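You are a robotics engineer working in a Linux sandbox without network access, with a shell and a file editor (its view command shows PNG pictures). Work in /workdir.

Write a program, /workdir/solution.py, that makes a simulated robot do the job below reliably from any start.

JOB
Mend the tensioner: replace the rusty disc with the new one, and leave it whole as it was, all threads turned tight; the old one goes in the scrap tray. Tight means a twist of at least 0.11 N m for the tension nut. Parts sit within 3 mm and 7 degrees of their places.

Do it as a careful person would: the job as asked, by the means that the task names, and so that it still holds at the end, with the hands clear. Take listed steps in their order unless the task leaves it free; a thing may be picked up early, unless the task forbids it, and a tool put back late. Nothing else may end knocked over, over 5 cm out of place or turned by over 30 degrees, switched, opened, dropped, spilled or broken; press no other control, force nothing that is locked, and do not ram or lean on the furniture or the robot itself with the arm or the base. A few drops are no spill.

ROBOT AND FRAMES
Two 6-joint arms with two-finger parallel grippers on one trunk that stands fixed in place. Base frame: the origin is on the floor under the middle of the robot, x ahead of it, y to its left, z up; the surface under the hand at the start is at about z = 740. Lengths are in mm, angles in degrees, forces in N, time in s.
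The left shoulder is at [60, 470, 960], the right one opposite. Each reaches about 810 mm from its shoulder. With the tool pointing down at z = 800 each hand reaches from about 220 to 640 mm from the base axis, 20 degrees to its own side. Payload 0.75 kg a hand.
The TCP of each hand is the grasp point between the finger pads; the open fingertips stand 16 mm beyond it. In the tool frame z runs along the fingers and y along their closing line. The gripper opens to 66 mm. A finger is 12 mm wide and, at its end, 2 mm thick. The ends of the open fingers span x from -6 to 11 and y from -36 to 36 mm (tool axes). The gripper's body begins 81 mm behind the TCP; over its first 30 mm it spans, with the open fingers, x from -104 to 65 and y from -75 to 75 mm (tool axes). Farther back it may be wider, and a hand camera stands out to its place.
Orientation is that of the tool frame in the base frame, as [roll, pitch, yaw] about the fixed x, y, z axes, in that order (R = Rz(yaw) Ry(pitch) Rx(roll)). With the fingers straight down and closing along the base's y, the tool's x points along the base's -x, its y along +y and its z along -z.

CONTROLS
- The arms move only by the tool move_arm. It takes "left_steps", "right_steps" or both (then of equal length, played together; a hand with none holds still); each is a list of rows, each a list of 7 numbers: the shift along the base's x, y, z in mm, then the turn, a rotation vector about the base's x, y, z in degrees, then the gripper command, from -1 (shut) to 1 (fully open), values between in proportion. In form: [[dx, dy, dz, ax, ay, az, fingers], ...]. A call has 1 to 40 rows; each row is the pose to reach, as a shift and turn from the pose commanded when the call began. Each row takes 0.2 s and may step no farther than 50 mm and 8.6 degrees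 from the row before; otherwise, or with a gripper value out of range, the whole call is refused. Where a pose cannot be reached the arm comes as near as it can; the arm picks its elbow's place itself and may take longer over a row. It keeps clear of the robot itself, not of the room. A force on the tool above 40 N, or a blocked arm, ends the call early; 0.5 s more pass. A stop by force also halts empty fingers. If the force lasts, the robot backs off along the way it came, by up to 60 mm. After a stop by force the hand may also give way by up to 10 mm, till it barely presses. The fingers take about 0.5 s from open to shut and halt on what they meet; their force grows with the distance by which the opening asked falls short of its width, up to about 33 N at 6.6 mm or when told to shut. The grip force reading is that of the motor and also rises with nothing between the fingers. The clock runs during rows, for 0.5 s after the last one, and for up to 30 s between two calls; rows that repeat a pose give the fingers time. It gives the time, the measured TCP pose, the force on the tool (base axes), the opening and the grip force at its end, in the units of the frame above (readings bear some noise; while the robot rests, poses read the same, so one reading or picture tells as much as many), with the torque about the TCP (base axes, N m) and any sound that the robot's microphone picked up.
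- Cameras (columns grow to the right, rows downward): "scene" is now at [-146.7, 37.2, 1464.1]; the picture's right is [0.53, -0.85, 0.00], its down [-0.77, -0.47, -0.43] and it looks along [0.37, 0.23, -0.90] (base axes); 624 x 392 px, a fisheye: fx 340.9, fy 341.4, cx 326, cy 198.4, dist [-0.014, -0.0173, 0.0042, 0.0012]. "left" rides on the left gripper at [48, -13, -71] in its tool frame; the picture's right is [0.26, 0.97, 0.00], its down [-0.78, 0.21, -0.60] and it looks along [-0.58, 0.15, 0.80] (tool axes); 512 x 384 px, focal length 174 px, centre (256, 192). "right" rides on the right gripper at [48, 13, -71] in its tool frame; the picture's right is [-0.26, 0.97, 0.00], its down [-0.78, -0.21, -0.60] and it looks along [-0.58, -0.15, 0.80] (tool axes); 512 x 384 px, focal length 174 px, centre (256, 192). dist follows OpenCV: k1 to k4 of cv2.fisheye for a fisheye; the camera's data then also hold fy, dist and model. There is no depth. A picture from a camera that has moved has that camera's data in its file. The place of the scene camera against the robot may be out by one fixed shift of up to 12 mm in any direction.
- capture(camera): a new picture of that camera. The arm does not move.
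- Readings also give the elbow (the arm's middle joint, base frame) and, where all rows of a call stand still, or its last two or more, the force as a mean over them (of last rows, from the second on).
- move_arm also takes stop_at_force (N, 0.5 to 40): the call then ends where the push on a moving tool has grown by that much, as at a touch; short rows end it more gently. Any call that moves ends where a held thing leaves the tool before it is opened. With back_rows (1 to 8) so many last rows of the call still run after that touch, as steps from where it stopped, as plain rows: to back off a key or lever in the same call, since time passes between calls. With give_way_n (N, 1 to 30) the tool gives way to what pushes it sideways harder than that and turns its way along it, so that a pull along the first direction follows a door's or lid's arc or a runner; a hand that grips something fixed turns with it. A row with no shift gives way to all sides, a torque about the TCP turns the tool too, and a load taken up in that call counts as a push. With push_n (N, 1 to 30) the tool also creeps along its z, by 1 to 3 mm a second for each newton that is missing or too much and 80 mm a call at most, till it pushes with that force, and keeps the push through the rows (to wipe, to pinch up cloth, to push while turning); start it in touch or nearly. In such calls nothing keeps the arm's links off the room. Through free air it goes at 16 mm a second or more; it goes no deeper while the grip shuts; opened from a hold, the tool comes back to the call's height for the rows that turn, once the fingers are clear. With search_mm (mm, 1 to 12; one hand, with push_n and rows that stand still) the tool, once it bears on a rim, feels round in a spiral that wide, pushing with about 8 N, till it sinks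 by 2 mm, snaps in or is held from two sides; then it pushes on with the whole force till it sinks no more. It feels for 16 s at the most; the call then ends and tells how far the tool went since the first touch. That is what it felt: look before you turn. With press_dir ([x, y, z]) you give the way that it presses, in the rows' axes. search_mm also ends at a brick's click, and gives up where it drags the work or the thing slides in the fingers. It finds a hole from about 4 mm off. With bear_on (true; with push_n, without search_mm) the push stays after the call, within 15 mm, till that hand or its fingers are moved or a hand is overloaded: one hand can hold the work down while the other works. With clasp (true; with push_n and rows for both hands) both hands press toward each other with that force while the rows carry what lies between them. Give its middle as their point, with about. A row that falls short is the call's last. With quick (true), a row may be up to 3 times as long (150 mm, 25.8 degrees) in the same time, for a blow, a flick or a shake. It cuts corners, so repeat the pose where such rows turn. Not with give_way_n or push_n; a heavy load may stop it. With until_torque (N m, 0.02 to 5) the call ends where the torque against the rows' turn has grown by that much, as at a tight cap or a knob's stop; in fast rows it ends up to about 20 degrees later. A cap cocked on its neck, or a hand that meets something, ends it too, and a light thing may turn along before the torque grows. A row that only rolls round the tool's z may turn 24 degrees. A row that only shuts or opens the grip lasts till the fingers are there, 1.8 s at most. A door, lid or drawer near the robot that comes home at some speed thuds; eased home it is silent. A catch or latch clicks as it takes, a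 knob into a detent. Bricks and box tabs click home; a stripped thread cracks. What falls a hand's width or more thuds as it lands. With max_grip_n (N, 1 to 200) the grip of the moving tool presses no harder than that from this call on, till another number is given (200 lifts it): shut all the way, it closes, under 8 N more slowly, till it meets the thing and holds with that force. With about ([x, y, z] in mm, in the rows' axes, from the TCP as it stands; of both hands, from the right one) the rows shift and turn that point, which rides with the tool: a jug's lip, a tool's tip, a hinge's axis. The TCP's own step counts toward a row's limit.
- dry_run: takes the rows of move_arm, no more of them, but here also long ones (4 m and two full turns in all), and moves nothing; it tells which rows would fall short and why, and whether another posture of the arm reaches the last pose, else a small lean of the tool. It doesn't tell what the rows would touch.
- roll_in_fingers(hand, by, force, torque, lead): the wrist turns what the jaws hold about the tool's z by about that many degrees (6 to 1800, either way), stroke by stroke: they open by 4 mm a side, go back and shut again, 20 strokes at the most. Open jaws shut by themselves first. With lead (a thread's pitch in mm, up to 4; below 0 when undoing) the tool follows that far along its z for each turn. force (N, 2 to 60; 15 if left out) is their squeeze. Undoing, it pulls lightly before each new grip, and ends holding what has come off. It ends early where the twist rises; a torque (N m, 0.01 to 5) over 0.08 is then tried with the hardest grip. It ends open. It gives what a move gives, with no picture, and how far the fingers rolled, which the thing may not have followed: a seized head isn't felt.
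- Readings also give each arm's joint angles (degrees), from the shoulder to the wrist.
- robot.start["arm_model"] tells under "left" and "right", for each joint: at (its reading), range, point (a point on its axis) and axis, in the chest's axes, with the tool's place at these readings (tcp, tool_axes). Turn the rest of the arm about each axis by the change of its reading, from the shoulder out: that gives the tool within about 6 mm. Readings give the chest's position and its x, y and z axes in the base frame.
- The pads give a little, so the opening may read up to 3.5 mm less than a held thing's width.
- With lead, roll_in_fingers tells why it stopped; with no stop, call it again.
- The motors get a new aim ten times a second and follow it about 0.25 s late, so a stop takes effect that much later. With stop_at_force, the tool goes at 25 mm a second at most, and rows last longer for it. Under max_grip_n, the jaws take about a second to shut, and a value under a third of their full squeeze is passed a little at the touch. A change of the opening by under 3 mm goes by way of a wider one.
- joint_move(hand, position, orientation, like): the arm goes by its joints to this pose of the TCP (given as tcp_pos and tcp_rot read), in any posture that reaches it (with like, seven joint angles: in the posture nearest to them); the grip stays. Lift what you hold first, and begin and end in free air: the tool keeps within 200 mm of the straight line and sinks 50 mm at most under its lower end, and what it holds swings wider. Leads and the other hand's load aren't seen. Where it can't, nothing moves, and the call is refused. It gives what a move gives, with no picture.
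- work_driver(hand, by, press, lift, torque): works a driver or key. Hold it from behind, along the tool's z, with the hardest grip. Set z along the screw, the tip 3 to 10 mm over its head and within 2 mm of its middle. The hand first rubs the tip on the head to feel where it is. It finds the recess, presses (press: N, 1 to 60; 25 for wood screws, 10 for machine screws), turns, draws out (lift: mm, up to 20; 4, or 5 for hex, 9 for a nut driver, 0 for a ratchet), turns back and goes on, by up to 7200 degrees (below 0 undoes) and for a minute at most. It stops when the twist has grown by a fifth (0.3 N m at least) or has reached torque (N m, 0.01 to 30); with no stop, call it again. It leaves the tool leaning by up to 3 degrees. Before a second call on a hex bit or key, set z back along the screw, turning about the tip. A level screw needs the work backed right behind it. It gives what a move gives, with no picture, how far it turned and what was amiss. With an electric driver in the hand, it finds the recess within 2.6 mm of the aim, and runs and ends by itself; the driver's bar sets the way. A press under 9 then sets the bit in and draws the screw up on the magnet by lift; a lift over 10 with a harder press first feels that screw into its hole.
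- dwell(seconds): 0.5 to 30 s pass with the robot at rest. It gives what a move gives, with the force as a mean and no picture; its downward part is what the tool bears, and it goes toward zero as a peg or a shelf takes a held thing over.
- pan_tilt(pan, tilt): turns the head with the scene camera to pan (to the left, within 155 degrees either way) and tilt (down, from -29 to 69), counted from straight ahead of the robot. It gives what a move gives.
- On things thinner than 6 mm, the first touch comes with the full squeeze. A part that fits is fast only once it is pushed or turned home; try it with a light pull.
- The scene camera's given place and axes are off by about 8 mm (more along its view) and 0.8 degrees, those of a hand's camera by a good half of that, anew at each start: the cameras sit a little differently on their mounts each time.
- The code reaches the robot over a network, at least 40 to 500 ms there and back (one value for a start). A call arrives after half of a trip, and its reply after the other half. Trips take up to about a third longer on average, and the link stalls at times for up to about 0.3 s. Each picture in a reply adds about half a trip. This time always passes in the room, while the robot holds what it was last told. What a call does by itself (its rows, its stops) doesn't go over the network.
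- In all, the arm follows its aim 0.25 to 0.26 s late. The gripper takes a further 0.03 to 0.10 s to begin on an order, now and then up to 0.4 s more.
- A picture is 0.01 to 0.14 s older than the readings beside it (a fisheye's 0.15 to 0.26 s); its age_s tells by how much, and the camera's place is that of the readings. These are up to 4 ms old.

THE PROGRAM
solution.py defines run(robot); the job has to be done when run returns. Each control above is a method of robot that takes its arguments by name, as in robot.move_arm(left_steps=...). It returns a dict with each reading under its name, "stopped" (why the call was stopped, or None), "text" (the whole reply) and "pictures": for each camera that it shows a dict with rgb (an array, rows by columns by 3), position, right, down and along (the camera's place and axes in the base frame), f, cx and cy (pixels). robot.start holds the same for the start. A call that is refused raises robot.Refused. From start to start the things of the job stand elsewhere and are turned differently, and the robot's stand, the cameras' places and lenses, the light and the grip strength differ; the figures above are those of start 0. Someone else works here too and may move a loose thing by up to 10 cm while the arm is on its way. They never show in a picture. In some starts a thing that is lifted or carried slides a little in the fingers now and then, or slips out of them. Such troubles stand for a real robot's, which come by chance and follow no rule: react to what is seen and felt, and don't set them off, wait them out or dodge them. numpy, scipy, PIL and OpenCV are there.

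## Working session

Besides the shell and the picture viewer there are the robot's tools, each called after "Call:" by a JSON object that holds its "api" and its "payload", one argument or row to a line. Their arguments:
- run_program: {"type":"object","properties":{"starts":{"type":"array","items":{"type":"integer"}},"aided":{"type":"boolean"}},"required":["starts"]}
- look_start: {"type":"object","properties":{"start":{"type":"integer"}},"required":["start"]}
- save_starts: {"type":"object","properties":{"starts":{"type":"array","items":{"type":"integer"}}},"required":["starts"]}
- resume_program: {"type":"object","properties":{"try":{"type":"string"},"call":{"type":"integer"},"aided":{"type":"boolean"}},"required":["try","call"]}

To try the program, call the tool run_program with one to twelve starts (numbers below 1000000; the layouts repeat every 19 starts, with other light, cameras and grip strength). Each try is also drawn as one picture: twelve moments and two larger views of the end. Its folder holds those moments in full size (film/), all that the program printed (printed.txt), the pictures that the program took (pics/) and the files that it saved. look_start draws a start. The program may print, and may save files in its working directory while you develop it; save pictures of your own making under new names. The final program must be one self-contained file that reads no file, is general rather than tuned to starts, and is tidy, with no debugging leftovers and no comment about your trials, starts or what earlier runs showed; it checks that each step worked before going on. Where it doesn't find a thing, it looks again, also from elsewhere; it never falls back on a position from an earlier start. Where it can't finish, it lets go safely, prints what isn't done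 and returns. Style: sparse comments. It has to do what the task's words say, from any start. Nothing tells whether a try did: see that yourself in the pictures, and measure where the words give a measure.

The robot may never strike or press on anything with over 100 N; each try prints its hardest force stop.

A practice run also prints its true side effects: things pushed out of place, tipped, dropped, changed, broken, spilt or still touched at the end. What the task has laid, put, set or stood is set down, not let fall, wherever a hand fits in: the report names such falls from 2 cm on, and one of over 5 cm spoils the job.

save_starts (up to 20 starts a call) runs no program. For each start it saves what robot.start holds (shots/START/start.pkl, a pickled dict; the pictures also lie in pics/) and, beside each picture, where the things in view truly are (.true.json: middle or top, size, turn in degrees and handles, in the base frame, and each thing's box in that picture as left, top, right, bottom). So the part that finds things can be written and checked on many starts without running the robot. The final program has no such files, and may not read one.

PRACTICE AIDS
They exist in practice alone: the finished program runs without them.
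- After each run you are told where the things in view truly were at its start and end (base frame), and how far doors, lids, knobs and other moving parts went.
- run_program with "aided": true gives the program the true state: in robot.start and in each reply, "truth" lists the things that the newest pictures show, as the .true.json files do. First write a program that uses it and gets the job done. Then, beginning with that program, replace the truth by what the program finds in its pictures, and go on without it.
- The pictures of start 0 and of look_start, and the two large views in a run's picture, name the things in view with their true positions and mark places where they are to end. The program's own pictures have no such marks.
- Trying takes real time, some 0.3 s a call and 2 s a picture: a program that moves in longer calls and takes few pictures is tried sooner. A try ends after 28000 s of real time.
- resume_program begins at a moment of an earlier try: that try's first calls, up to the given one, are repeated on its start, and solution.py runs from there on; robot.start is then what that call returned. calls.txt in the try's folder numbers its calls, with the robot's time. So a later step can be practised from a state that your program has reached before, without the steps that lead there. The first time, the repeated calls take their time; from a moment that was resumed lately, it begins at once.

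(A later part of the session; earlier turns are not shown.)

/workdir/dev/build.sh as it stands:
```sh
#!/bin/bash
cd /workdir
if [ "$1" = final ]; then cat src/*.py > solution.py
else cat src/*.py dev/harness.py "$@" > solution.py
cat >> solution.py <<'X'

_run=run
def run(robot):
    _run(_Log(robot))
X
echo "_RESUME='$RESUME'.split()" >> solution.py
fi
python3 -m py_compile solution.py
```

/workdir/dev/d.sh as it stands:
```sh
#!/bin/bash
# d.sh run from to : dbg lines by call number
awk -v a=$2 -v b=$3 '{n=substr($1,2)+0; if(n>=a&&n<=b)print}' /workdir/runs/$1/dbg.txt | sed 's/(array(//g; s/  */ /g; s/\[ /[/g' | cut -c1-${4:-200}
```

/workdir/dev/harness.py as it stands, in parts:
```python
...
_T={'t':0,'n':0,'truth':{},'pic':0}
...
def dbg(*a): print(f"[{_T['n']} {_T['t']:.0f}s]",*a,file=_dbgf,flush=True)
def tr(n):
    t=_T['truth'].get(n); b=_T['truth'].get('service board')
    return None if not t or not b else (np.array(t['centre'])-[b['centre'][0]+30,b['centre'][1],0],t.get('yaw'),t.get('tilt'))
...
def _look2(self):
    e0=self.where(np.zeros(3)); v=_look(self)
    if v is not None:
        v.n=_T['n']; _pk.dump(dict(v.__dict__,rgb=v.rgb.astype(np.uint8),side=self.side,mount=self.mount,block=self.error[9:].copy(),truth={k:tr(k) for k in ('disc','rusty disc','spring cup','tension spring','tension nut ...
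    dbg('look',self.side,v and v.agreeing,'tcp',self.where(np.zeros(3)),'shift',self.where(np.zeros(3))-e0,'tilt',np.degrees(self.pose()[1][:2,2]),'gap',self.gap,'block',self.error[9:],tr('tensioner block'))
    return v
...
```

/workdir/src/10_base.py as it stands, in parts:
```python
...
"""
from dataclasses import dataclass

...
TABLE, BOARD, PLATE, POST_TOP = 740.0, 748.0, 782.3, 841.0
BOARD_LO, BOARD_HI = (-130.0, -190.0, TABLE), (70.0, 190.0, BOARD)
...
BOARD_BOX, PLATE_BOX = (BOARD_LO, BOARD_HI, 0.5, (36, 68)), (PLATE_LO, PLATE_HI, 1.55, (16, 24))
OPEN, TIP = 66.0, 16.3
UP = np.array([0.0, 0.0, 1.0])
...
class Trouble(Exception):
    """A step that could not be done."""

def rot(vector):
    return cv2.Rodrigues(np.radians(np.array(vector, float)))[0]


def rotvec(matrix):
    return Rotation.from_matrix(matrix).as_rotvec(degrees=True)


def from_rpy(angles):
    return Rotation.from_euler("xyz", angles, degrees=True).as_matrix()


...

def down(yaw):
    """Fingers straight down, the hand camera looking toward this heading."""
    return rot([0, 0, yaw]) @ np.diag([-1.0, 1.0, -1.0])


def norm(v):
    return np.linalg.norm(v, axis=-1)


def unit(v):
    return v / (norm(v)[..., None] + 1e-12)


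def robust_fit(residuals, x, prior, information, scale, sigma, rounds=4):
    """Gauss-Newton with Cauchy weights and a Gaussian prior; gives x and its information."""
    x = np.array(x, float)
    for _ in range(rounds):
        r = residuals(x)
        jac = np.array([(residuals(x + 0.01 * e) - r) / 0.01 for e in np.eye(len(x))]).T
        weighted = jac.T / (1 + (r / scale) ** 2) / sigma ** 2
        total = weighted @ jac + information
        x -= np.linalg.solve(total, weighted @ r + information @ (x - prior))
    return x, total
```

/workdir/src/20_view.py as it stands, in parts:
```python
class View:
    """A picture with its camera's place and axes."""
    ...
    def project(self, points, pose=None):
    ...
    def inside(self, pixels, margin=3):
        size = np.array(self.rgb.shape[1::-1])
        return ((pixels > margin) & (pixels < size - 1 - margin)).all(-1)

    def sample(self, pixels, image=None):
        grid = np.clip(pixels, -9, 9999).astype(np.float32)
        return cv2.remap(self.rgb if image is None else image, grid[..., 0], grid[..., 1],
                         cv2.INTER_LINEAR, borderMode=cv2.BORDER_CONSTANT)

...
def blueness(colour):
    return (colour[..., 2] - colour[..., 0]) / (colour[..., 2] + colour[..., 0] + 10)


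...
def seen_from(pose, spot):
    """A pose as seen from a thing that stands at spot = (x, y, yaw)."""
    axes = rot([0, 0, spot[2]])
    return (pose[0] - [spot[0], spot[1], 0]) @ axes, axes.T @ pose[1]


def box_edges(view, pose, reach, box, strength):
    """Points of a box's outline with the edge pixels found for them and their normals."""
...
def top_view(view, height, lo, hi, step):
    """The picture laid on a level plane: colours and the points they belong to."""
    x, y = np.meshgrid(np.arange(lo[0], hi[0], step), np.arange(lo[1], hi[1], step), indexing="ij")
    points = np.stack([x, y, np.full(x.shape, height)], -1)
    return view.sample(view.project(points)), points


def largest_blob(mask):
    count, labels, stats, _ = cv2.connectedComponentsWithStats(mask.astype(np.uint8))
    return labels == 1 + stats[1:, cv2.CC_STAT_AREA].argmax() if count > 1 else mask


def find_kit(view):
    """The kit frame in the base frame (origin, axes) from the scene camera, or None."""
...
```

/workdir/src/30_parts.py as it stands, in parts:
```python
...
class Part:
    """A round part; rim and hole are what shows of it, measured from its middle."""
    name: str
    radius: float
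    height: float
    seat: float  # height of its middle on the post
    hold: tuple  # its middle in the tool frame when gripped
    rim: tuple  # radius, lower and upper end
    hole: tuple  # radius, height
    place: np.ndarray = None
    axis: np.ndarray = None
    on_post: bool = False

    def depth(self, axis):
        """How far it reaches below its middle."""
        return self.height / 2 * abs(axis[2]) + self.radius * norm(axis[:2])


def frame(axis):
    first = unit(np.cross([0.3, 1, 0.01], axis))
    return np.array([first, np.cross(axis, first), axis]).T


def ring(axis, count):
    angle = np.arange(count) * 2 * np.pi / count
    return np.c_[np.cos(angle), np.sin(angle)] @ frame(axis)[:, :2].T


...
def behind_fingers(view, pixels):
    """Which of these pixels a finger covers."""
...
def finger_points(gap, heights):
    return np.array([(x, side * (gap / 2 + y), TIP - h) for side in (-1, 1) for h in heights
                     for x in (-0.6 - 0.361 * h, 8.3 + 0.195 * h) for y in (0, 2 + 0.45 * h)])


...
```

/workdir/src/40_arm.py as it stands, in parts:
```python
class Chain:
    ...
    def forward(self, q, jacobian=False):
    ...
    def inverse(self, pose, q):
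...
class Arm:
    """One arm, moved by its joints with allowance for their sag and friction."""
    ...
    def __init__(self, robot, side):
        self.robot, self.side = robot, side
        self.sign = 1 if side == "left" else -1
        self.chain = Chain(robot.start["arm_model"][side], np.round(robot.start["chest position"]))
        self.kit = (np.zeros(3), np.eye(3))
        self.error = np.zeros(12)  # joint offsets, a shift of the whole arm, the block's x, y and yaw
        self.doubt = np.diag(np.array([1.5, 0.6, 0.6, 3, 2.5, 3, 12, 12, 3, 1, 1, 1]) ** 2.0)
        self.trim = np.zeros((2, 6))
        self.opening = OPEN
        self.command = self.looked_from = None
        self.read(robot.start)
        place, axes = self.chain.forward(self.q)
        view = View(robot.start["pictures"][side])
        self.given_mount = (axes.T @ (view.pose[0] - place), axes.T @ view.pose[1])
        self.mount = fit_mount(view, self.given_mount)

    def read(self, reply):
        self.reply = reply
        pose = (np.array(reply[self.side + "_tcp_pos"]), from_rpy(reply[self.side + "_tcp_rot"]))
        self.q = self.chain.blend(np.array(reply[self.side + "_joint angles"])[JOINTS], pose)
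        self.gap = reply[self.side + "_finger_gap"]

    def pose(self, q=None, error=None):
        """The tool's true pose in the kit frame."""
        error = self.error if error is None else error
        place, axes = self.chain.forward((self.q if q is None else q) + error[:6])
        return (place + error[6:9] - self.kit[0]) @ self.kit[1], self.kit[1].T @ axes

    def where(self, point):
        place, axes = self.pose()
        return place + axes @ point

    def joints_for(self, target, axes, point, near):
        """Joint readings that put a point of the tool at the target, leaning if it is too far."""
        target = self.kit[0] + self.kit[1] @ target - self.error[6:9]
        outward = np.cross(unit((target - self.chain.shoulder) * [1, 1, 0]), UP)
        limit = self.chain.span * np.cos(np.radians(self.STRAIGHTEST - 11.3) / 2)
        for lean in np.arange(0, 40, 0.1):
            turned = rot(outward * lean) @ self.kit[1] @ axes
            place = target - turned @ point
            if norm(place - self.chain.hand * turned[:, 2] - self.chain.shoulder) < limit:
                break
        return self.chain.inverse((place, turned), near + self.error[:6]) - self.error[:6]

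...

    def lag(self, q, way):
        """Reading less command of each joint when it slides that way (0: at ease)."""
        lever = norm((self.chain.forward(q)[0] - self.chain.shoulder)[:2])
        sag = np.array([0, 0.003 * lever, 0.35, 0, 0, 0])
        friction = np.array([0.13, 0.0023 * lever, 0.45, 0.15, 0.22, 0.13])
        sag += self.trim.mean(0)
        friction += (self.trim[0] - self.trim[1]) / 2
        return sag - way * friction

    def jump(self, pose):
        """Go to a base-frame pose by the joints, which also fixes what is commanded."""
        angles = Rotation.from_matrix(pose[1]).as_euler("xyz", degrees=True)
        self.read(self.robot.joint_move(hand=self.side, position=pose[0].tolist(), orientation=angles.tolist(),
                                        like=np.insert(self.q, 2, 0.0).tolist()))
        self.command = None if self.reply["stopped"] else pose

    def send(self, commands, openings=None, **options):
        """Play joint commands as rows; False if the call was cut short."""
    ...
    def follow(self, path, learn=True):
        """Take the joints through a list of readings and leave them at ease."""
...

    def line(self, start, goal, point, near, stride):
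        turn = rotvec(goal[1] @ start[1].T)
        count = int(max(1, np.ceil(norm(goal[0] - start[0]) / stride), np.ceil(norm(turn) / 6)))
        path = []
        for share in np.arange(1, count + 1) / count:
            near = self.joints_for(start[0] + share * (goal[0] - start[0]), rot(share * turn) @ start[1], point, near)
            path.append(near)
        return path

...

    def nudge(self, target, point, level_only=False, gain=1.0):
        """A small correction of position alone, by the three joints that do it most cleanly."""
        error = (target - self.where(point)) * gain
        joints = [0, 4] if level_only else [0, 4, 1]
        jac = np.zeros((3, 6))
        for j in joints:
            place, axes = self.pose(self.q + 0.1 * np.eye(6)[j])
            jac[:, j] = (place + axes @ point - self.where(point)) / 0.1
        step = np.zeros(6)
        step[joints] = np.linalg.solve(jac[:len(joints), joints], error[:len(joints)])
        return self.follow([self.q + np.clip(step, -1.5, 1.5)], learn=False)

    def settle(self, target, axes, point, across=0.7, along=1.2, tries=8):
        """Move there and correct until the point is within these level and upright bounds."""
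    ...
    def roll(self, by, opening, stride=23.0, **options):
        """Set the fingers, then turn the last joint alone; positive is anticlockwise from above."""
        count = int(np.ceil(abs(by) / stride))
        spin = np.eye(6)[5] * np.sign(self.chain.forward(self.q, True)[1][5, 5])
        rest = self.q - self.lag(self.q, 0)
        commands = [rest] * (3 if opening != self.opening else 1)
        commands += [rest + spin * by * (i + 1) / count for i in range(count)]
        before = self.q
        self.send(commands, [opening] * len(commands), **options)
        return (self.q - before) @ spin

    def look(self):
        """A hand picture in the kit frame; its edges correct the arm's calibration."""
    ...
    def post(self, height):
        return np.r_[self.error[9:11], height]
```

View /workdir/pics/a.png

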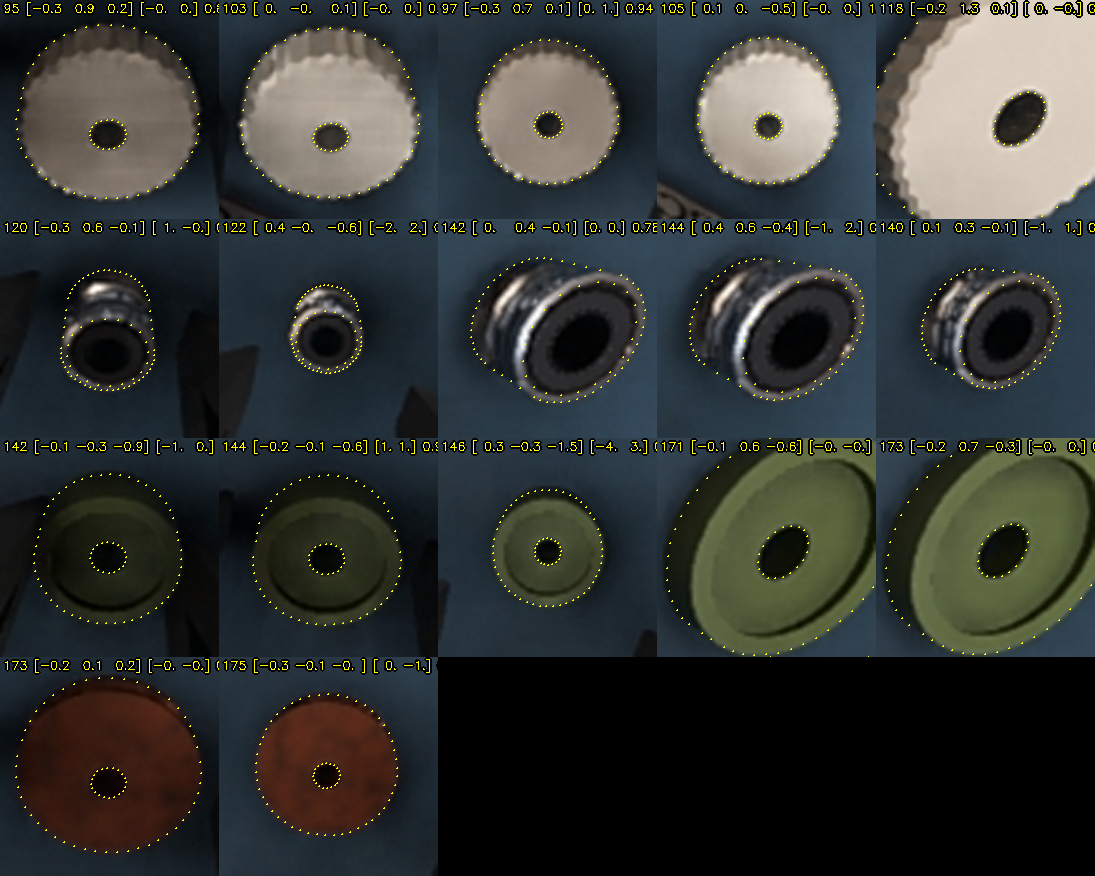

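```bash
cd /workdir && cat >> src/30_parts.py <<'E'
def floor(spot):
    """Height of the board or the table under a spot."""
    spot = np.asarray(spot)[..., :2]
    return np.where(((spot > BOARD_LO[:2]) & (spot < BOARD_HI[:2])).all(-1), BOARD, TABLE)


def is_red(colour):
    red, green, blue = np.moveaxis(colour, -1, 0)
    return (red > 60) & (red > 1.7 * green) & (blue > 0.8 * green - 3)


def tray_edge(inner, step, outer):
    return step[..., 1] + step[..., 2] - step[..., 0], is_red(inner) & (outer[..., 0] < 1.3 * outer[..., 1])


def fit_box(view, spot, box, strength, reaches):
    """Refine where a box stands (x, y, yaw); also gives how many edge samples agree."""
    def misfit(spot):
        return view.misfit(*edges, seen_from(view.pose, spot))

    prior = np.array(spot, float)
    for reach in reaches:
        edges = box_edges(view, seen_from(view.pose, spot), reach, box, strength)
        spot, _ = robust_fit(misfit, spot, prior, np.eye(3) / 400, reach / 4, 1, 3)
    return spot, (np.abs(misfit(spot)) < 1).sum()


def find_tray(view, known=None):
    colour, points = top_view(view, TRAY_RIM, *ZONE, 2.0)
    red = cv2.morphologyEx(is_red(colour).astype(np.uint8), cv2.MORPH_OPEN, np.ones((3, 3))) > 0
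    red = largest_blob(red)
    starts = [] if known is None else [known]
    if red.sum() > 1100:
        middle, _, angle = cv2.minAreaRect(points[red][:, :2].astype(np.float32))
        starts += [(*middle, angle), (*middle, angle + 90)]
    spot, agreeing = max((fit_box(view, start, TRAY_BOX, tray_edge, (14, 8, 4, 2)) for start in starts),
                         key=lambda fit: fit[1], default=(None, 0))
    return spot if agreeing >= 32 else None


def hue_of(view, part, place, axis):
    """The kind of colour that lies where this part would be."""
    sight = unit(view.pose[0] - place)
    spots = place + part.height / 2 * (sight @ axis) * axis + 0.55 * part.radius * ring(sight, 24)
    red, green, blue = np.median(view.sample(view.project(spots)[None])[0], 0) + 2
    if red > 1.45 * green:
        return "rust"
    if green > 1.2 * blue and green > red:
        return "green"
    if red < 58:
        return "dark"
    return "blue" if blue > 1.35 * red else "light"


def resting_poses(part, spot):
    """Ways in which a part may lie at a spot: axis and height of the middle."""
    ground = float(floor(spot))
    poses = [(UP, ground + part.height / 2)]
    spokes = ring(UP, 12)
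    lower = floor(spot + part.radius * spokes) < BOARD
    if 0 < lower.sum() < len(lower):
        poses.append((unit(UP + 0.45 * unit(spokes[lower].sum(0))), BOARD - 2 + part.height / 2))
    if part.height > 0.7 * part.radius:
        poses += [(spoke, ground + part.radius) for spoke in spokes]
    return poses


def fit_loose(view, part, seen):
    """The best fit of a part lying on the line of sight through a point, or None."""
    eye, best = view.pose[0], (None, None, 0.45)
    for axis, height in resting_poses(part, seen):
        place = eye + (seen - eye) * (height - eye[2]) / (seen[2] - eye[2])
        place, axis, share = fit_part(view, part, place, axis, np.diag([6, 6, 2]), 10, (8, 5, 3, 2, 1.5))
        if share > best[2] + 0.02 and hue_of(view, part, place, axis) in part.hues:
            best = (place, axis, share)
        if best[2] > 0.8:
            break
    return None if best[0] is None else best


def odd_spots(view, radius):
    """Points where something of about this size stands out from board, table or tray."""
    step = 1.5
    colour, points = top_view(view, BOARD, *ZONE, step)
    light = colour.mean(-1)
    table = cv2.medianBlur(light.astype(np.uint8), 61)
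    on_board = floor(points) == BOARD
    white = ~on_board & (light > 0.88 * np.maximum(table, 150))
    odd = ~(white | is_red(colour) | (blueness(colour) > 0.13) & (light > 22))

    def mean(image, inner, outer):
        span = np.arange(-int(outer / step), int(outer / step) + 1) * step
        kernel = (np.hypot(*np.meshgrid(span, span)) - (inner + outer) / 2) ** 2 <= (outer - inner) ** 2 / 4
        return cv2.filter2D(image.astype(np.float32), -1, kernel / kernel.sum())

    blob = mean(odd, 0, radius) - 1.5 * mean(odd, radius + 5, radius + 12)
    hole = 1 - (mean(light, 0, 2.5) + 10) / (mean(light, 5, 10) + 10)
    spots = []
    for response, least, height in ((blob, 0.25, BOARD + 7), (hole, 0.25, BOARD + 5)):
        peaks = np.argwhere((response == cv2.dilate(response, np.ones((15, 15)))) & (response > least))
        for i, j in sorted(peaks, key=lambda peak: -response[tuple(peak)])[:8]:
            spots.append(points[i, j] + (view.pose[0] - points[i, j]) * (height - BOARD) / (view.pose[0][2] - BOARD))
    return spots


E
python3 - <<'E'
p='/workdir/src/30_parts.py'; s=open(p).read()
s=s.replace("    place: np.ndarray = None\n","    hues: tuple\n    place: np.ndarray = None\n").replace("on_post: bool = False","on_post: bool = True")
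open(p,'w').write(s)
p='/workdir/src/10_base.py'; s=open(p).read()
s=s.replace("OPEN, TIP =","TRAY_FLOOR, TRAY_RIM = 752.0, 770.0\nTRAY_BOX = ((-45.0, -55.0, BOARD), (45.0, 55.0, TRAY_RIM), 1.0, (16, 20))\nZONE = ((-230, -300), (180, 300))\nOPEN, TIP =")
s=s.replace('''def rot(vector)''','''class Slip(Exception):
    """A part is not where it was thought to be."""


def rot(vector)''')
s=s.replace('''def down(yaw):
    """Fingers straight down, the hand camera looking toward this heading."""
    return rot([0, 0, yaw]) @ np.diag([-1.0, 1.0, -1.0])
''','''def down(heading, lean=0.0):
    """Fingers down, the hand camera looking toward this heading, the tips leaning that way."""
    return rot([0, 0, heading]) @ np.diag([-1.0, 1.0, -1.0]) @ rot([0, -lean, 0])
''')
s=s.replace('''def robust_fit''','''def angle_between(a, b):
    return np.degrees(np.arccos(np.clip(a @ b, -1, 1)))


def robust_fit''')
open(p,'w').write(s)
p='/workdir/src/40_arm.py'; s=open(p).read()
old=s[s.index('    def joints_for'):s.index('    def lag(')]
new='''    def shoulder(self):
        return (self.chain.shoulder + self.error[6:9] - self.kit[0]) @ self.kit[1]

    def distance(self, spot):
        """Level distance from the shoulder to a spot."""
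        return norm(np.asarray(spot)[..., :2] - self.shoulder()[:2])

    def heading(self, spot):
        way = spot[:2] - self.shoulder()[:2]
        return np.degrees(np.arctan2(way[1], way[0]))

    def within_reach(self, target, axes, point, elbow=STRAIGHTEST):
        """These tool axes, leaning outward as far as it takes to keep the elbow bent."""
        way = target - self.shoulder()
        outward = np.cross(unit(way * [1, 1, 0]), UP)
        limit = self.chain.span * np.cos(np.radians(elbow - 11.3) / 2)
        hand = axes @ (point + self.chain.hand * UP)
        if norm(way - hand) < limit:
            return axes
        lean = 0
        for step in 32 / 2 ** np.arange(10):
            lean += step * (norm(way - rot(outward * (lean + step)) @ hand) > limit)
        return rot(outward * lean) @ axes

    def joints_for(self, target, axes, point, near):
        """Joint readings that put a point of the tool at the target."""
        axes = self.kit[1] @ self.within_reach(target, axes, point)
        place = self.kit[0] + self.kit[1] @ target - self.error[6:9] - axes @ point
        return self.chain.inverse((place, axes), near + self.error[:6]) - self.error[:6]

'''
s=s.replace(old,new)
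old=s[s.index('    def line('):s.index('    def nudge(')]
new='''    def line(self, q, target, axes, point, stride):
        """Joint readings along a straight line from the posture q, the wrist staying in its range."""
        place, start = self.pose(q)
        place = place + start @ point
        swung = rot(np.degrees(np.cross(start[:, 2], axes[:, 2]))) @ start
        spin = self.spin * ((q[5] + self.spin * rotvec(swung.T @ axes)[2] + 180) % 360 - 180 - q[5])
        swing = rotvec(axes @ (start @ rot(spin * UP)).T)
        count = int(max(1, np.ceil(norm(target - place) / stride), np.ceil((norm(swing) + abs(spin)) / 6)))
        path = []
        for share in np.arange(1, count + 1) / count:
            turned = rot(share * swing) @ start @ rot(share * spin * UP)
            q = self.joints_for(place + share * (target - place), turned, point, q)
            path.append(q)
        return path

    def move(self, target, axes, point, stride=20.0, learn=True):
        """Carry a point of the tool along a straight line to the target."""
        return self.follow(self.line(self.q, target, axes, point, stride), learn)

'''
s=s.replace(old,new)
s=s.replace("        spin = np.eye(6)[5] * np.sign(self.chain.forward(self.q, True)[1][5, 5])\n","        spin = -self.spin * np.eye(6)[5]\n")
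s=s.replace("        self.kit = (np.zeros(3), np.eye(3))\n","        self.spin = np.sign(self.chain.axes[5] @ self.chain.tool[1][:, 2])\n        self.kit = (np.zeros(3), np.eye(3))\n")
s=s.replace('''    def pose(self, q=None''','''    def twist(self):
        """The torque that resists a clockwise turn of the tool, with the joint's friction."""
        return -from_rpy(self.reply[self.side + "_tcp_rot"])[:, 2] @ self.reply[self.side + "_moment"]

    def pose(self, q=None''')
open(p,'w').write(s)
E
cat > src/50_job.py <<'E'
def hand_points(gap):
    """Samples of the fingers, the gripper's body and the camera in the tool frame."""
    body = [(x, y, -81) for x in np.linspace(-104, 65, 13) for y in np.linspace(-75, 75, 12)]
    camera = [(x, y, -55) for x in np.linspace(35, 85, 5) for y in np.linspace(-40, 40, 7)]
    fingers = finger_points(gap, (0, 8, 16, 26, 38, 50, 62, 74, 86, 96)).reshape(-1, 2, 2, 3)
    return np.vstack([fingers.reshape(-1, 3), fingers.mean(1).reshape(-1, 3), body, camera])


def level_gaps(points, things):
    """Level distance of points from things given as rows of x, y, yaw, half sizes, rounding, top."""
    way = (points[:, None, :2] - things[:, :2]) @ [1, 1j] * np.exp(-1j * np.radians(things[:, 2]))
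    out = np.abs(np.stack([way.real, way.imag], -1)) - things[:, 3:5]
    return norm(np.maximum(out, 0)) + np.minimum(out.max(-1), 0) - things[:, 5]


def room(points, things):
    level, above = level_gaps(points, things), points[:, 2:] - things[:, 6]
    return np.where((level > 0) & (above > 0), np.hypot(level, above), np.maximum(level, above)).min()


class Job:
    LIGHT_GRIP, FIRM_GRIP, FULL_GRIP = 8, 20, 200
    TIGHT = 0.19

    def __init__(self, robot):
        self.robot = robot
        self.arms = [Arm(robot, side) for side in ("left", "right")]
        disc = (17, 10, 803, np.array([3, 0, 12.8]))
        self.rusty = Part("rusty disc", *disc, (17.1, -2, 4), (3.2, 5.1), ("rust",))
        self.disc = Part("new disc", *disc, (17, 1, 3.8), (3.2, 5.1), ("light", "dark"), on_post=False)
        self.cup = Part("spring cup", 13, 11, 813.5, np.array([3, 0, 13.3]),
                        (13, -3.2, 6.3), (3.2, 3.8), ("green",))
        self.spring = Part("tension spring", 8.5, 18, 826, np.array([3.2, 0, 14.3]),
                           (8.1, -7.7, 8), (7, 8.3), ("dark", "light"))
        self.nut = Part("tension nut", 16, 16, 843, np.array([0.3, 0, 9.8]),
                        (15.85, -2.2, 7), (3.1, 8), ("light", "dark"))
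        self.parts = [self.rusty, self.disc, self.cup, self.spring, self.nut]
        self.arm = self.worker = self.tray = None
        self.held = self.held_point = self.held_axis = None

    # Room to move

    def things(self, skip=()):
        """What the hand must keep clear of; the robot's platform and the post come first."""
        arm = self.worker
        x, y, yaw = arm.error[9:]
        platform = (arm.error[6:9] - arm.kit[0]) @ arm.kit[1]
        things = [(*platform[:2], -rotvec(arm.kit[1])[2], 183, 900, 0, 820), (x, y, 0, 0, 0, 7, POST_TOP),
                  (x, y, yaw, 40, 55, 0, 768), (x, y, yaw, 30, 45, 0, PLATE), (x, y, yaw, 12, 38, 0, 792)]
        if self.tray is not None and "tray" not in skip:
            x, y, yaw = self.tray
            for a, b in ((43.5, 0), (-43.5, 0), (0, 53.5), (0, -53.5)):
                wall = rot(yaw * UP) @ [a, b, 0]
                things.append((x + wall[0], y + wall[1], yaw, 45 - abs(a), 55 - abs(b), 0, TRAY_RIM))
        for part in self.parts:
            if part is self.held or part in skip:
                continue
            if part.on_post:
                things.append((*arm.error[9:], 0, 0, part.radius, part.seat + part.height / 2))
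            elif part.place is not None:
                things.append((*part.place[:2], 0, 0, 0, part.radius + 1, part.place[2] + part.depth(part.axis)))
        return np.array(things)

    def stance(self, arm, target, point, gap, penalty, skip=()):
        """The best tool axes for working at a target, with their cost."""
        points, things, options = hand_points(gap) - point, self.things(skip), []
        for turn in range(-160, 161, 10):
            for lean in (self.lean, -36, -28, -20, -10, 10, 20, 28, 36):
                axes = arm.within_reach(target + 20 * UP, down(arm.heading(target) + turn, lean), point, 42)
                placed = target + points @ axes.T
                upper = placed[points[:, 2] < -25]
                free = min(room(placed, things), upper[:, 2].min() - BOARD - 3)
                slant = angle_between(axes[:, 2], -UP)
                cost = (penalty(axes) + 0.01 * abs(turn) + 0.05 * slant + max(0, slant - 36)
                        + 0.15 * max(0, 12 - free) + 3 * max(0, 4 - free) + 0.05 * max(0, placed[:, 0].max() - 200))
                options.append((cost, axes))
        return min(options, key=lambda option: option[0])

    def travel(self, target, axes, point):
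        """Go up, across and down to the target, as low as is clear."""
        arm, target = self.arm, np.array(target, float)
        points = hand_points(arm.gap)
        if self.held:
            ends = [self.held_point + self.held_axis * self.held.height * end for end in (-0.5, 0.5)]
            points = np.vstack([points] + [end + share * self.held.radius * ring(self.held_axis, 12)
                                           for end in ends for share in (0.4, 1)])
        things = self.things()
        for _ in range(3):
            place, start = arm.where(point), arm.pose()[1]
            for height in max(place[2], target[2]) + np.arange(0, 150, 10):
                rise = arm.line(arm.q, np.r_[place[:2], height], start, point, 15)
                across = arm.line(rise[-1], np.r_[target[:2], height], axes, point, 22)
                if all(room(at + points @ turned.T, things) > 6 for at, turned in map(arm.pose, across)):
                    break
            arrived = arm.follow(rise + rise[-1:] * 2 + across + across[-1:] * 2
                                 + arm.line(across[-1], target, axes, point, 15))
            self.check_grip()
            if arrived:
                return
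        raise Trouble(f"the {arm.side} arm is blocked")

    def rise(self, height):
        """Raise the fingertips to this height."""
        arm = self.arm
        for _ in range(3):
            tips = arm.where(TIP * UP)
            if tips[2] > height - 3 or arm.move(np.r_[tips[:2], height], arm.pose()[1], TIP * UP, 10, False):
                return

    def use(self, arm):
        """Change hands: the one at work withdraws, the other takes its bearings."""
        if arm is self.arm:
            return
        if self.arm:
            self.rise(930)
            self.withdraw(self.arm)
        self.arm = arm
        if arm and arm.looked_from is None:
            if self.worker:
                arm.error[9:] = self.worker.error[9:]
            for x, y in ((-30, 130), (-60, 170), (0, 90)):
                arm.move(np.array([x, y * arm.sign, 950]), down(-90 * arm.sign), np.zeros(3))
                view = arm.look()
                if view:
                    return self.notice(view)
            raise Trouble(f"the {arm.side} hand's camera does not find the board")

    def withdraw(self, arm):
        arm.jump((np.array([330.0, 400.0 * arm.sign, 1030.0]), down(-45 * arm.sign)))

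    # Looking

    def survey(self):
        for arm in self.arms:
            self.withdraw(arm)
        for pan, tilt in ((0, 55), (12, 50), (-12, 50), (0, 62)):
            self.robot.pan_tilt(pan=pan, tilt=tilt)
            self.robot.dwell(seconds=0.5)
            kit = find_kit(View(self.robot.capture(camera="scene")["pictures"]["scene"]))
            if kit:
                break
        else:
            raise Trouble("the tensioner is not to be seen")
        for arm in self.arms:
            arm.kit = kit
        self.worker = min(self.arms, key=lambda arm: arm.distance((0, 0)))
        self.use(self.worker)
        top = self.worker.post(POST_TOP)
        self.upright = self.worker.within_reach(top, down(self.worker.heading(top)), TIP * UP, 43)
        self.lean = angle_between(self.upright[:, 2], -UP)
        self.square = UP @ self.upright
        for view in self.lookouts():
            self.notice(view)
            if self.tray is not None and self.disc.place is not None:
                return
        raise Trouble("the scrap tray or the new disc is not to be seen")

    def lookouts(self):
        """Pictures of the board and its surroundings from one place after another."""
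        for arm in sorted(self.arms, key=lambda arm: arm is not self.arm):
            self.use(arm)
            for x, y, turn in ((-40, 10, -60), (-60, 120, 0), (-40, -80, -90), (-50, 40, -160), (20, 160, -45)):
                self.travel((x, y * arm.sign, 930), down(turn * arm.sign), np.zeros(3))
                yield arm.look()

    def notice(self, view):
        """Note the tray and any loose part that this picture shows."""
        tray = find_tray(view, self.tray)
        self.tray = self.tray if tray is None else tray
        loose = [part for part in self.parts if not part.on_post and part is not self.held]
        for part in loose:
            if part.place is not None and self.in_sight(view, part.place) and not self.see(view, part, [part.place]):
                part.place = None
        for part in loose:
            if part.place is None:
                self.see(view, part, odd_spots(view, part.radius))

    def in_sight(self, view, place):
        points = place + 22 * ring(UP, 8)
        pixels = view.project(points)
        rays = np.vstack([points + share * (view.pose[0] - points) for share in np.arange(0.05, 0.7, 0.03)])
        return (view.inside(pixels).all() and not behind_fingers(view, pixels).any()
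                and unit(view.pose[0] - place)[2] > 0.7 and norm(view.pose[0] - place) < 300
                and room(rays, self.things([part for part in self.parts if not part.on_post] + ["tray"])) > 3)

    def see(self, view, part, spots):
        """Take the best fit of a loose part among these spots, if there is one."""
        others = self.things([part, "tray"])
        fits = [fit_loose(view, part, spot) for spot in spots if level_gaps(spot[None], others[1:]).min() > 0]
        fits = [fit for fit in fits if fit]
        if fits:
            part.place, part.axis, _ = max(fits, key=lambda fit: fit[2])
            if abs(part.axis[2]) > 0.985:
                part.axis = UP * np.sign(part.axis[2])
        return bool(fits)

    def on_post(self, view, part, heights):
        """Whether the picture shows the part on the post, near one of these heights."""
        fits = [fit_part(view, part, self.worker.post(height), UP, np.diag([0.7, 0.7, 2]), 1.5) for height in heights]
        place, axis, share = max(fits, key=lambda fit: fit[2])
        if share < 0.25 or hue_of(view, part, place, axis) not in part.hues:
            return False
        part.place, part.axis = place, axis
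        return True

    def locate(self, part):
        """Find a part that has gone astray."""
        if self.arm is self.worker and self.near_post:
            self.travel(self.arm.post(865), self.upright, TIP * UP)
            part.on_post = self.on_post(self.arm.look(), part, (part.seat, part.seat + 5)[:1 + (part is self.nut)])
        views = self.lookouts()
        while part.place is None:
            view = next(views, None)
            if view is None:
                raise Trouble(f"the {part.name} is not to be seen")
            self.notice(view)

    # Holding

    def grip(self, part, force=FULL_GRIP):
        arm = self.arm
        place, axes = arm.pose()
        self.held, self.held_point, self.held_axis = part, (part.place - place) @ axes * [1, 0, 1], part.axis @ axes
        arm.fingers(0, 3, max_grip_n=force)
        self.check_grip()

    def check_grip(self):
        if self.held and not -5 < self.arm.gap - 2 * self.held.radius < 2:
            raise Slip

    def look_in_hand(self):
        """See how the held part sits in the fingers."""
        view, part = self.arm.look(), self.held
        place, axes = view.tool
        fits = []
        for shift, turn in ((0, 0), (4, 0), (0, 20), (0, -20), (4, 20), (4, -20), (8, 0), (2, 45), (2, -45)):
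            fits.append(fit_part(view, part, place + axes @ (self.held_point * [1, 0, 1] + shift * UP),
                                 axes @ rot([0, turn, 0]) @ self.held_axis, axes * [2, 0.4, 2], 5))
            if fits[0][2] > 0.6:
                break
        middle, axis, share = max(fits, key=lambda fit: fit[2] + 0.1 * (fit is fits[0]))
        if share > 0.35:
            self.held_point, self.held_axis = (middle - place) @ axes, unit(axis @ axes * [1, 0.3, 1])
        return view

    def release(self):
        """Open the fingers and note where the part was left."""
        arm, part = self.arm, self.held
        part.place, part.axis = arm.where(self.held_point), arm.pose()[1] @ self.held_axis
        self.held = None
        arm.fingers(2 * part.radius + 12)

    def pick(self, part, wanted):
        """Lift a loose part, with the wanted arm if that can get at it."""
        gap = 2 * part.radius + 14

        def askew(axes):
            axis = part.axis @ axes
            off = angle_between(axis, self.square)
            return 40 * abs(axis[1]) + 0.25 * off + 3 * (off > 4)

        options = [(*self.stance(arm, part.place, part.hold, gap, askew, [part]), arm) for arm in self.arms]
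        cost, axes, arm = min(options, key=lambda option: option[0] + 7 * (option[2] is not wanted))
        if cost > 70:
            raise Trouble(f"the {part.name} lies out of reach")
        self.use(arm)
        arm.fingers(gap)
        planned = part.place, part.axis
        self.travel(part.place + 32 * UP, axes, part.hold)
        view = arm.look()
        if not self.see(view, part, [part.place]):
            part.place = None
            return self.notice(view)
        if norm(part.place - planned[0]) > 8 or angle_between(part.axis, planned[1]) > 14:
            return
        for _ in range(3):
            tips = part.place + (finger_points(2 * part.radius + 6, [0]) - part.hold) @ axes.T
            ground = np.maximum(floor(tips), part.place[2] - part.depth(part.axis))
            target = part.place + max(0, 1 + (ground - tips[:, 2]).max()) * UP
            if norm(target - arm.where(part.hold)) < 1.6:
                break
            arm.settle(target, axes, part.hold, 0.8, 1.0)
            if not self.see(arm.look(), part, [part.place]):
                raise Slip
        self.grip(part)
        arm.move(target + 25 * UP, axes, part.hold, 6, False)
        self.check_grip()
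        self.look_in_hand()

    def set_down(self, spot, ground, axes):
        arm, part = self.arm, self.held
        target = np.r_[spot[:2], ground + part.depth(axes @ self.held_axis)]
        self.travel(target + 8 * UP, axes, self.held_point)
        for _ in range(3):
            arm.move(target - UP, axes, self.held_point, 2, False)
            self.check_grip()
            if arm.where(self.held_point)[2] < target[2] + 1.5:
                break
        self.release()
        self.rise(target[2] + 30)
        if not self.see(arm.look(), part, [part.place]):
            raise Slip

    def level_stance(self, spot, ground):
        """Cost and tool axes for setting the held part down at a spot, as level as may be."""
        target = np.r_[spot[:2], ground + self.held.height / 2]
        return self.stance(self.arm, target, self.held_point, 2 * self.held.radius + 12,
                           lambda axes: 0.4 * angle_between(axes @ self.held_axis, UP) + 20 * abs(axes[2, 1]))

    def park(self, wanted):
        """Set the held part on a free spot of the board that the wanted arm reaches."""
        spots = np.array([(x, y, BOARD) for x in range(-100, 41, 10) for y in range(-160, 161, 10)])
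        cost = sum(np.maximum(0, arm.distance(spots) - 580) for arm in (self.arm, wanted)) + 0.1 * norm(spots[:, :2])
        for _ in range(4):
            gaps = level_gaps(spots, self.things())
            crowded = 2 * np.maximum(0, 95 - gaps[:, :2]).sum(1) + 0.1 * np.maximum(0, 50 - gaps.min(1)) ** 2
            spot = spots[(cost + crowded).argmin()]
            axes = self.level_stance(spot, BOARD)[1]
            self.travel(spot + 75 * UP, axes, self.held_point)
            view = self.look_in_hand()
            patch = np.vstack([spot + radius * ring(UP, 16) for radius in (6, 13, 20)])
            if (blueness(view.sample(view.project(patch)[None])) > 0.11).mean() > 0.8:
                return self.set_down(spot, BOARD, axes)
            cost += 500 * (norm(spots - spot) < 50)
            self.notice(view)
        raise Trouble("there is no free spot on the board")

    # The tray

    def in_tray(self, part):
        return not part.on_post and (np.abs(seen_from((part.place, np.eye(3)), self.tray)[0][:2]) < (30, 40)).all()

    def tray_arm(self):
        return self.worker if self.worker.distance(self.tray) < 660 else min(
            self.arms, key=lambda arm: arm.distance(self.tray))

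    def scrap(self):
        tray = self.tray
        axes = self.level_stance(tray, TRAY_FLOOR)[1]
        self.travel(np.r_[tray[:2], 850], axes, self.held_point)
        self.tray = find_tray(self.look_in_hand(), tray)
        if self.tray is None:
            self.park(self.arm)
            for view in self.lookouts():
                self.notice(view)
                if self.tray is not None:
                    return
            raise Trouble("the scrap tray is not to be seen")
        if norm(self.tray - tray) < 10:
            self.set_down(self.tray, TRAY_FLOOR, axes)

    # The post

    def pull_off(self, part):
        self.use(self.worker)
        arm = self.arm
        arm.fingers(2 * part.radius + 12)
        self.travel(arm.post(max(POST_TOP, part.seat + part.height / 2) + 20), self.upright, part.hold)
        self.near_post = True
        if part is self.nut:
            self.unscrew()
        else:
            arm.look()
            arm.settle(arm.post(part.seat), self.upright, part.hold, 0.8, 0.9)
            if not self.on_post(arm.look(), part, [part.seat]):
                raise Slip
            self.grip(part)
        for _ in range(8):
            place = arm.where(self.held_point)
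            if place[2] > POST_TOP + part.height / 2 + 7:
                part.on_post = False
                self.look_in_hand()
                if arm.where(self.held_point)[2] > POST_TOP + part.height / 2 + 5:
                    return
            arm.move(arm.post(min(place[2] + 22, POST_TOP + part.height / 2 + 12)), arm.pose()[1],
                     self.held_point, 4, False)
            self.check_grip()
        raise Trouble(f"the {part.name} does not come off")

    def put_on(self):
        """Lower the held part over the post, trying a little to each side if it meets the tip."""
        arm, part = self.arm, self.held
        touch = POST_TOP - 0.7 + part.height / 2
        self.travel(arm.post(touch + 10), self.upright, self.held_point)
        self.near_post = True
        for offset in np.vstack([np.zeros((2, 3)), 1.3 * ring(UP, 4), 2.4 * ring(UP, 6)]):
            self.look_in_hand()
            off = rotvec(rot(np.degrees(np.cross(self.upright @ self.held_axis, UP))))
            if norm(off) > 8:
                return self.park(arm)
            axes = arm.within_reach(arm.post(touch), rot(0.7 * off) @ self.upright, self.held_point, 41)
            arm.settle(arm.post(touch + 5) + offset, axes, self.held_point, 1.5, 2.5)
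            arm.settle(arm.post(touch + 2.5) + offset, axes, self.held_point, 0.45, 1.3)
            for _ in range(2):
                if arm.where(self.held_point)[2] > touch + (1 if part is self.nut else -2.5):
                    arm.move(arm.post(touch - 3.5 - _) + offset, arm.pose()[1], self.held_point, 1.5, False)
                    self.check_grip()
            if part is self.nut:
                if self.start_thread():
                    return
            elif arm.where(self.held_point)[2] < touch - 2.5 and self.slide_down():
                return
            arm.move(arm.post(touch + 6), axes, self.held_point, 3, False)
            self.check_grip()
        self.park(arm)

    def slide_down(self):
        arm, part = self.arm, self.held
        stalls = 0
        while stalls < 3 and (height := arm.where(self.held_point)[2]) > part.seat + 1.5:
            step = 7 if stalls or height > POST_TOP + part.height / 2 - 8 else 16
            arm.move(arm.post(max(height - step, part.seat - 0.5)), arm.pose()[1], self.held_point, 2.5, False)
            self.check_grip()
            stalls += arm.where(self.held_point)[2] > height - 1
        if arm.where(self.held_point)[2] > POST_TOP + part.height / 2 - 10:
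            return False
        self.release()
        self.rise(POST_TOP + 10)
        part.on_post = self.on_post(arm.look(), part, [part.seat])
        if not part.on_post:
            raise Slip
        return True

    # The nut

    def wind_back(self, turn):
        """Open the fingers and set them round the nut, turned by this much."""
        arm, axes = self.arm, self.upright @ rot(-turn * UP)
        arm.roll(turn + arm.spin * arm.q[5], 2 * self.nut.radius + 12)
        arm.settle(arm.post(self.nut.place[2]), axes, self.nut.hold, 0.8, 1.5)

    def nut_height(self, rise=0.0):
        nut = self.nut
        if not self.on_post(self.arm.look(), nut, nut.place[2] + np.unique([0, rise])):
            raise Slip
        return nut.place[2] - nut.height / 2

    def nut_follows(self):
        """Pull lightly: a free nut comes along, on a caught one the fingers slide."""
        arm, nut = self.arm, self.nut
        for _ in range(3):
            place, height = arm.where(nut.hold), nut.place[2]
            arm.move(place + 7 * UP, arm.pose()[1], nut.hold, 2, False)
            if self.nut_height(arm.where(nut.hold)[2] - place[2]) > POST_TOP + 3.5:
                return True
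            if nut.place[2] < height + 2 and not arm.reply["stopped"]:
                break
        return False

    def unscrew(self):
        arm, nut = self.arm, self.nut
        nut.place = arm.post(nut.seat)
        self.nut_height(5)
        swing = 120 - 8 * min(self.lean, 7)
        for _ in range(int(2000 / swing)):
            self.wind_back(-swing)
            arm.roll(2 * swing, 0, max_grip_n=self.LIGHT_GRIP)
            if nut.place[2] - nut.height / 2 < POST_TOP - 3.5:
                self.nut_height()
            elif self.nut_follows():
                return self.grip(nut)
        raise Trouble("the nut does not come undone")

    def start_thread(self):
        arm, nut = self.arm, self.nut
        arm.send([arm.chain.inverse(arm.command, arm.q)] * 2 if arm.command else [arm.q - arm.lag(arm.q, 0)],
                 max_grip_n=self.LIGHT_GRIP)
        arm.roll(-150 + 8 * min(self.lean, 7), 0, 10)
        self.check_grip()
        nut.place = arm.where(self.held_point)
        if self.nut_follows():
            self.grip(nut)
            return False
        self.held, nut.on_post = None, True
        return True

    def tighten(self):
        arm, nut = self.arm, self.nut
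        swing, friction = 108 - 7 * min(self.lean, 7), [0.05]
        for _ in range(int(2200 / swing)):
            self.wind_back(swing)
            arm.roll(-2 * swing, 0, 6, max_grip_n=self.LIGHT_GRIP + 2, until_torque=0.12)
            stopped = arm.reply["stopped"]
            if not stopped:
                friction.append(arm.twist())
            self.nut_height()
            if nut.place[2] < nut.seat + 2 and (stopped or friction[-1] > 0.13):
                twist = self.snug(np.median(friction))
                if twist:
                    arm.fingers(2 * nut.radius + 12)
                    return print(f"The nut is tight at {twist:.2f} N m.")
        raise Trouble("the nut does not come tight")

    def snug(self, friction):
        """Turn on in small steps with a firm grip; gives the twist once it is enough."""
        arm = self.arm
        self.wind_back(15)
        arm.fingers(0, 3, max_grip_n=self.FIRM_GRIP)
        command = arm.q - arm.lag(arm.q, 0)
        for _ in range(18):
            command[5] += 2.5 * arm.spin
            arm.send([command] * 2)
            twists = [arm.twist() - friction]
            while len(twists) < 5 and np.mean(twists) > self.TIGHT - 0.04:
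                arm.read(self.robot.dwell(seconds=0.5))
                twists.append(arm.twist() - friction)
            if np.mean(twists) > self.TIGHT:
                return np.mean(twists)
        return None

    # The whole job

    def bring(self, part, done, deliver, arm_for=None):
        """Fetch a part and deliver it until it is where it belongs, making up for slips."""
        for _ in range(14):
            try:
                wanted = arm_for() if arm_for else self.worker
                if self.held:
                    if self.arm is wanted:
                        deliver()
                    else:
                        self.park(wanted)
                elif part.place is None and not part.on_post:
                    self.locate(part)
                elif done(part):
                    return
                elif part.on_post:
                    self.pull_off(part)
                else:
                    self.near_post = False
                    self.pick(part, wanted)
                    if self.held and part is not self.rusty and angle_between(self.held_axis, self.square) > 7:
                        self.park(wanted)
            except Slip:
                self.held, part.place, part.on_post = None, None, False
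                self.arm.fingers(2 * part.radius + 12)
                self.rise(865)
                self.arm.fingers(OPEN)
        raise Trouble(f"the {part.name} keeps going astray")

    def steps(self):
        yield "find the tensioner, the tray and the new disc", self.survey
        for part in (self.nut, self.spring, self.cup):
            yield f"take off the {part.name}", partial(
                self.bring, part, lambda part: not part.on_post, lambda: self.park(self.worker))
        yield "put the rusty disc in the tray", partial(self.bring, self.rusty, self.in_tray, self.scrap, self.tray_arm)
        for part in (self.disc, self.cup, self.spring, self.nut):
            yield f"put on the {part.name}", partial(self.bring, part, lambda part: part.on_post, self.put_on)
        yield "tighten the nut", self.tighten

    def finish(self):
        """Put down whatever is held and take the hand clear."""
        if self.held and not self.held.on_post:
            with suppress(Trouble, Slip, self.robot.Refused):
                self.park(self.arm)
        if self.arm:
            with suppress(Trouble, self.robot.Refused):
                self.arm.fingers(max(self.arm.opening, min(OPEN, self.arm.gap + 12)))
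                self.use(None)


def run(robot):
    job = Job(robot)
    steps = list(job.steps())
    try:
        while steps:
            steps[0][1]()
            steps.pop(0)
        print("The tensioner is mended and the rusty disc is in the scrap tray.")
    except (Trouble, Slip, robot.Refused) as trouble:
        print(f"Stopped: {trouble}. Not done: {'; '.join(name for name, _ in steps)}.")
    job.finish()
E
sed -i 's/^from dataclasses import dataclass/from contextlib import suppress\nfrom dataclasses import dataclass\nfrom functools import partial/' src/10_base.py
sed -i 's/        self.held = self.held_point = self.held_axis = None/&\n        self.near_post = False/' src/50_job.py
cat >> dev/harness.py <<'E'
_N={'new disc':'disc'}
def _err(name,place,axis):
    t=tr(_N.get(name,name))
    return 'no truth' if t is None else f"err {(place-t[0]).round(1)} tilt {angle_between(axis,UP):.0f}/{t[2]}"
def _wrap(n,after=None):
    f=getattr(Job,n)
    def g(s,*a,**k):
        _T['job']=s
        p=[x.name for x in a if isinstance(x,Part)] or (s.held and [s.held.name]) or ''
        if not after: dbg('>>',n,*p)
        try: r=f(s,*a,**k)
        except Slip as e:
            if not hasattr(e,'told'):
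                e.told=1; dbg('## SLIP in',n,*p,_tb.extract_tb(e.__traceback__)[-1].name,'gap',s.arm.gap,[tr(_N.get(x,x)) for x in p])
            raise
        if after: after(s,r,*a)
        return r
    setattr(Job,n,g)
for _n in 'locate pick set_down park scrap pull_off put_on slide_down unscrew start_thread tighten snug finish'.split(): _wrap(_n)
_wrap('see',lambda s,r,v,p,sp: dbg('== see',p.name,len(sp),r,_err(p.name,p.place,p.axis) if r else tr(_N.get(p.name,p.name)),'%.2f'%_T.pop('share',0)))
_wrap('on_post',lambda s,r,v,p,h: dbg('== on_post',p.name,r,_err(p.name,p.place,p.axis) if r else '',tr(_N.get(p.name,p.name)),'%.2f'%_T.pop('share',0)))
_wrap('look_in_hand',lambda s,r: dbg('== in_hand',s.held.name,s.held_point,'off %.1f'%angle_between(s.held_axis,s.square),_err(s.held.name,s.arm.where(s.held_point),s.arm.pose()[1]@s.held_axis),'%.2f'%_T.pop('share',0)))
_wrap('notice',lambda s,r,v: dbg('== tray',s.tray,tr('scrap tray')))
_fp=fit_part
def fit_part(*a,**k):
    r=_fp(*a,**k); _T['share']=max(_T.get('share',0),r[2]); return r
_tw=Arm.twist
def _tw2(s):
    r=_tw(s); dbg('   twist %.2f'%r,'q6 %.1f'%s.q[5],tr('tension nut'),tr('tensioner block')); return r
Arm.twist=_tw2
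E
python3 - <<'E'
p='/workdir/dev/harness.py'; s=open(p).read()
s=s.replace("mount=self.mount,","mount=self.mount,held=(lambda j:j and j.held and (j.held.name,j.held_point,j.held_axis))(_T.get('job')),")
open(p,'w').write(s)
E
dev/build.sh
```

```text
(no output)
```

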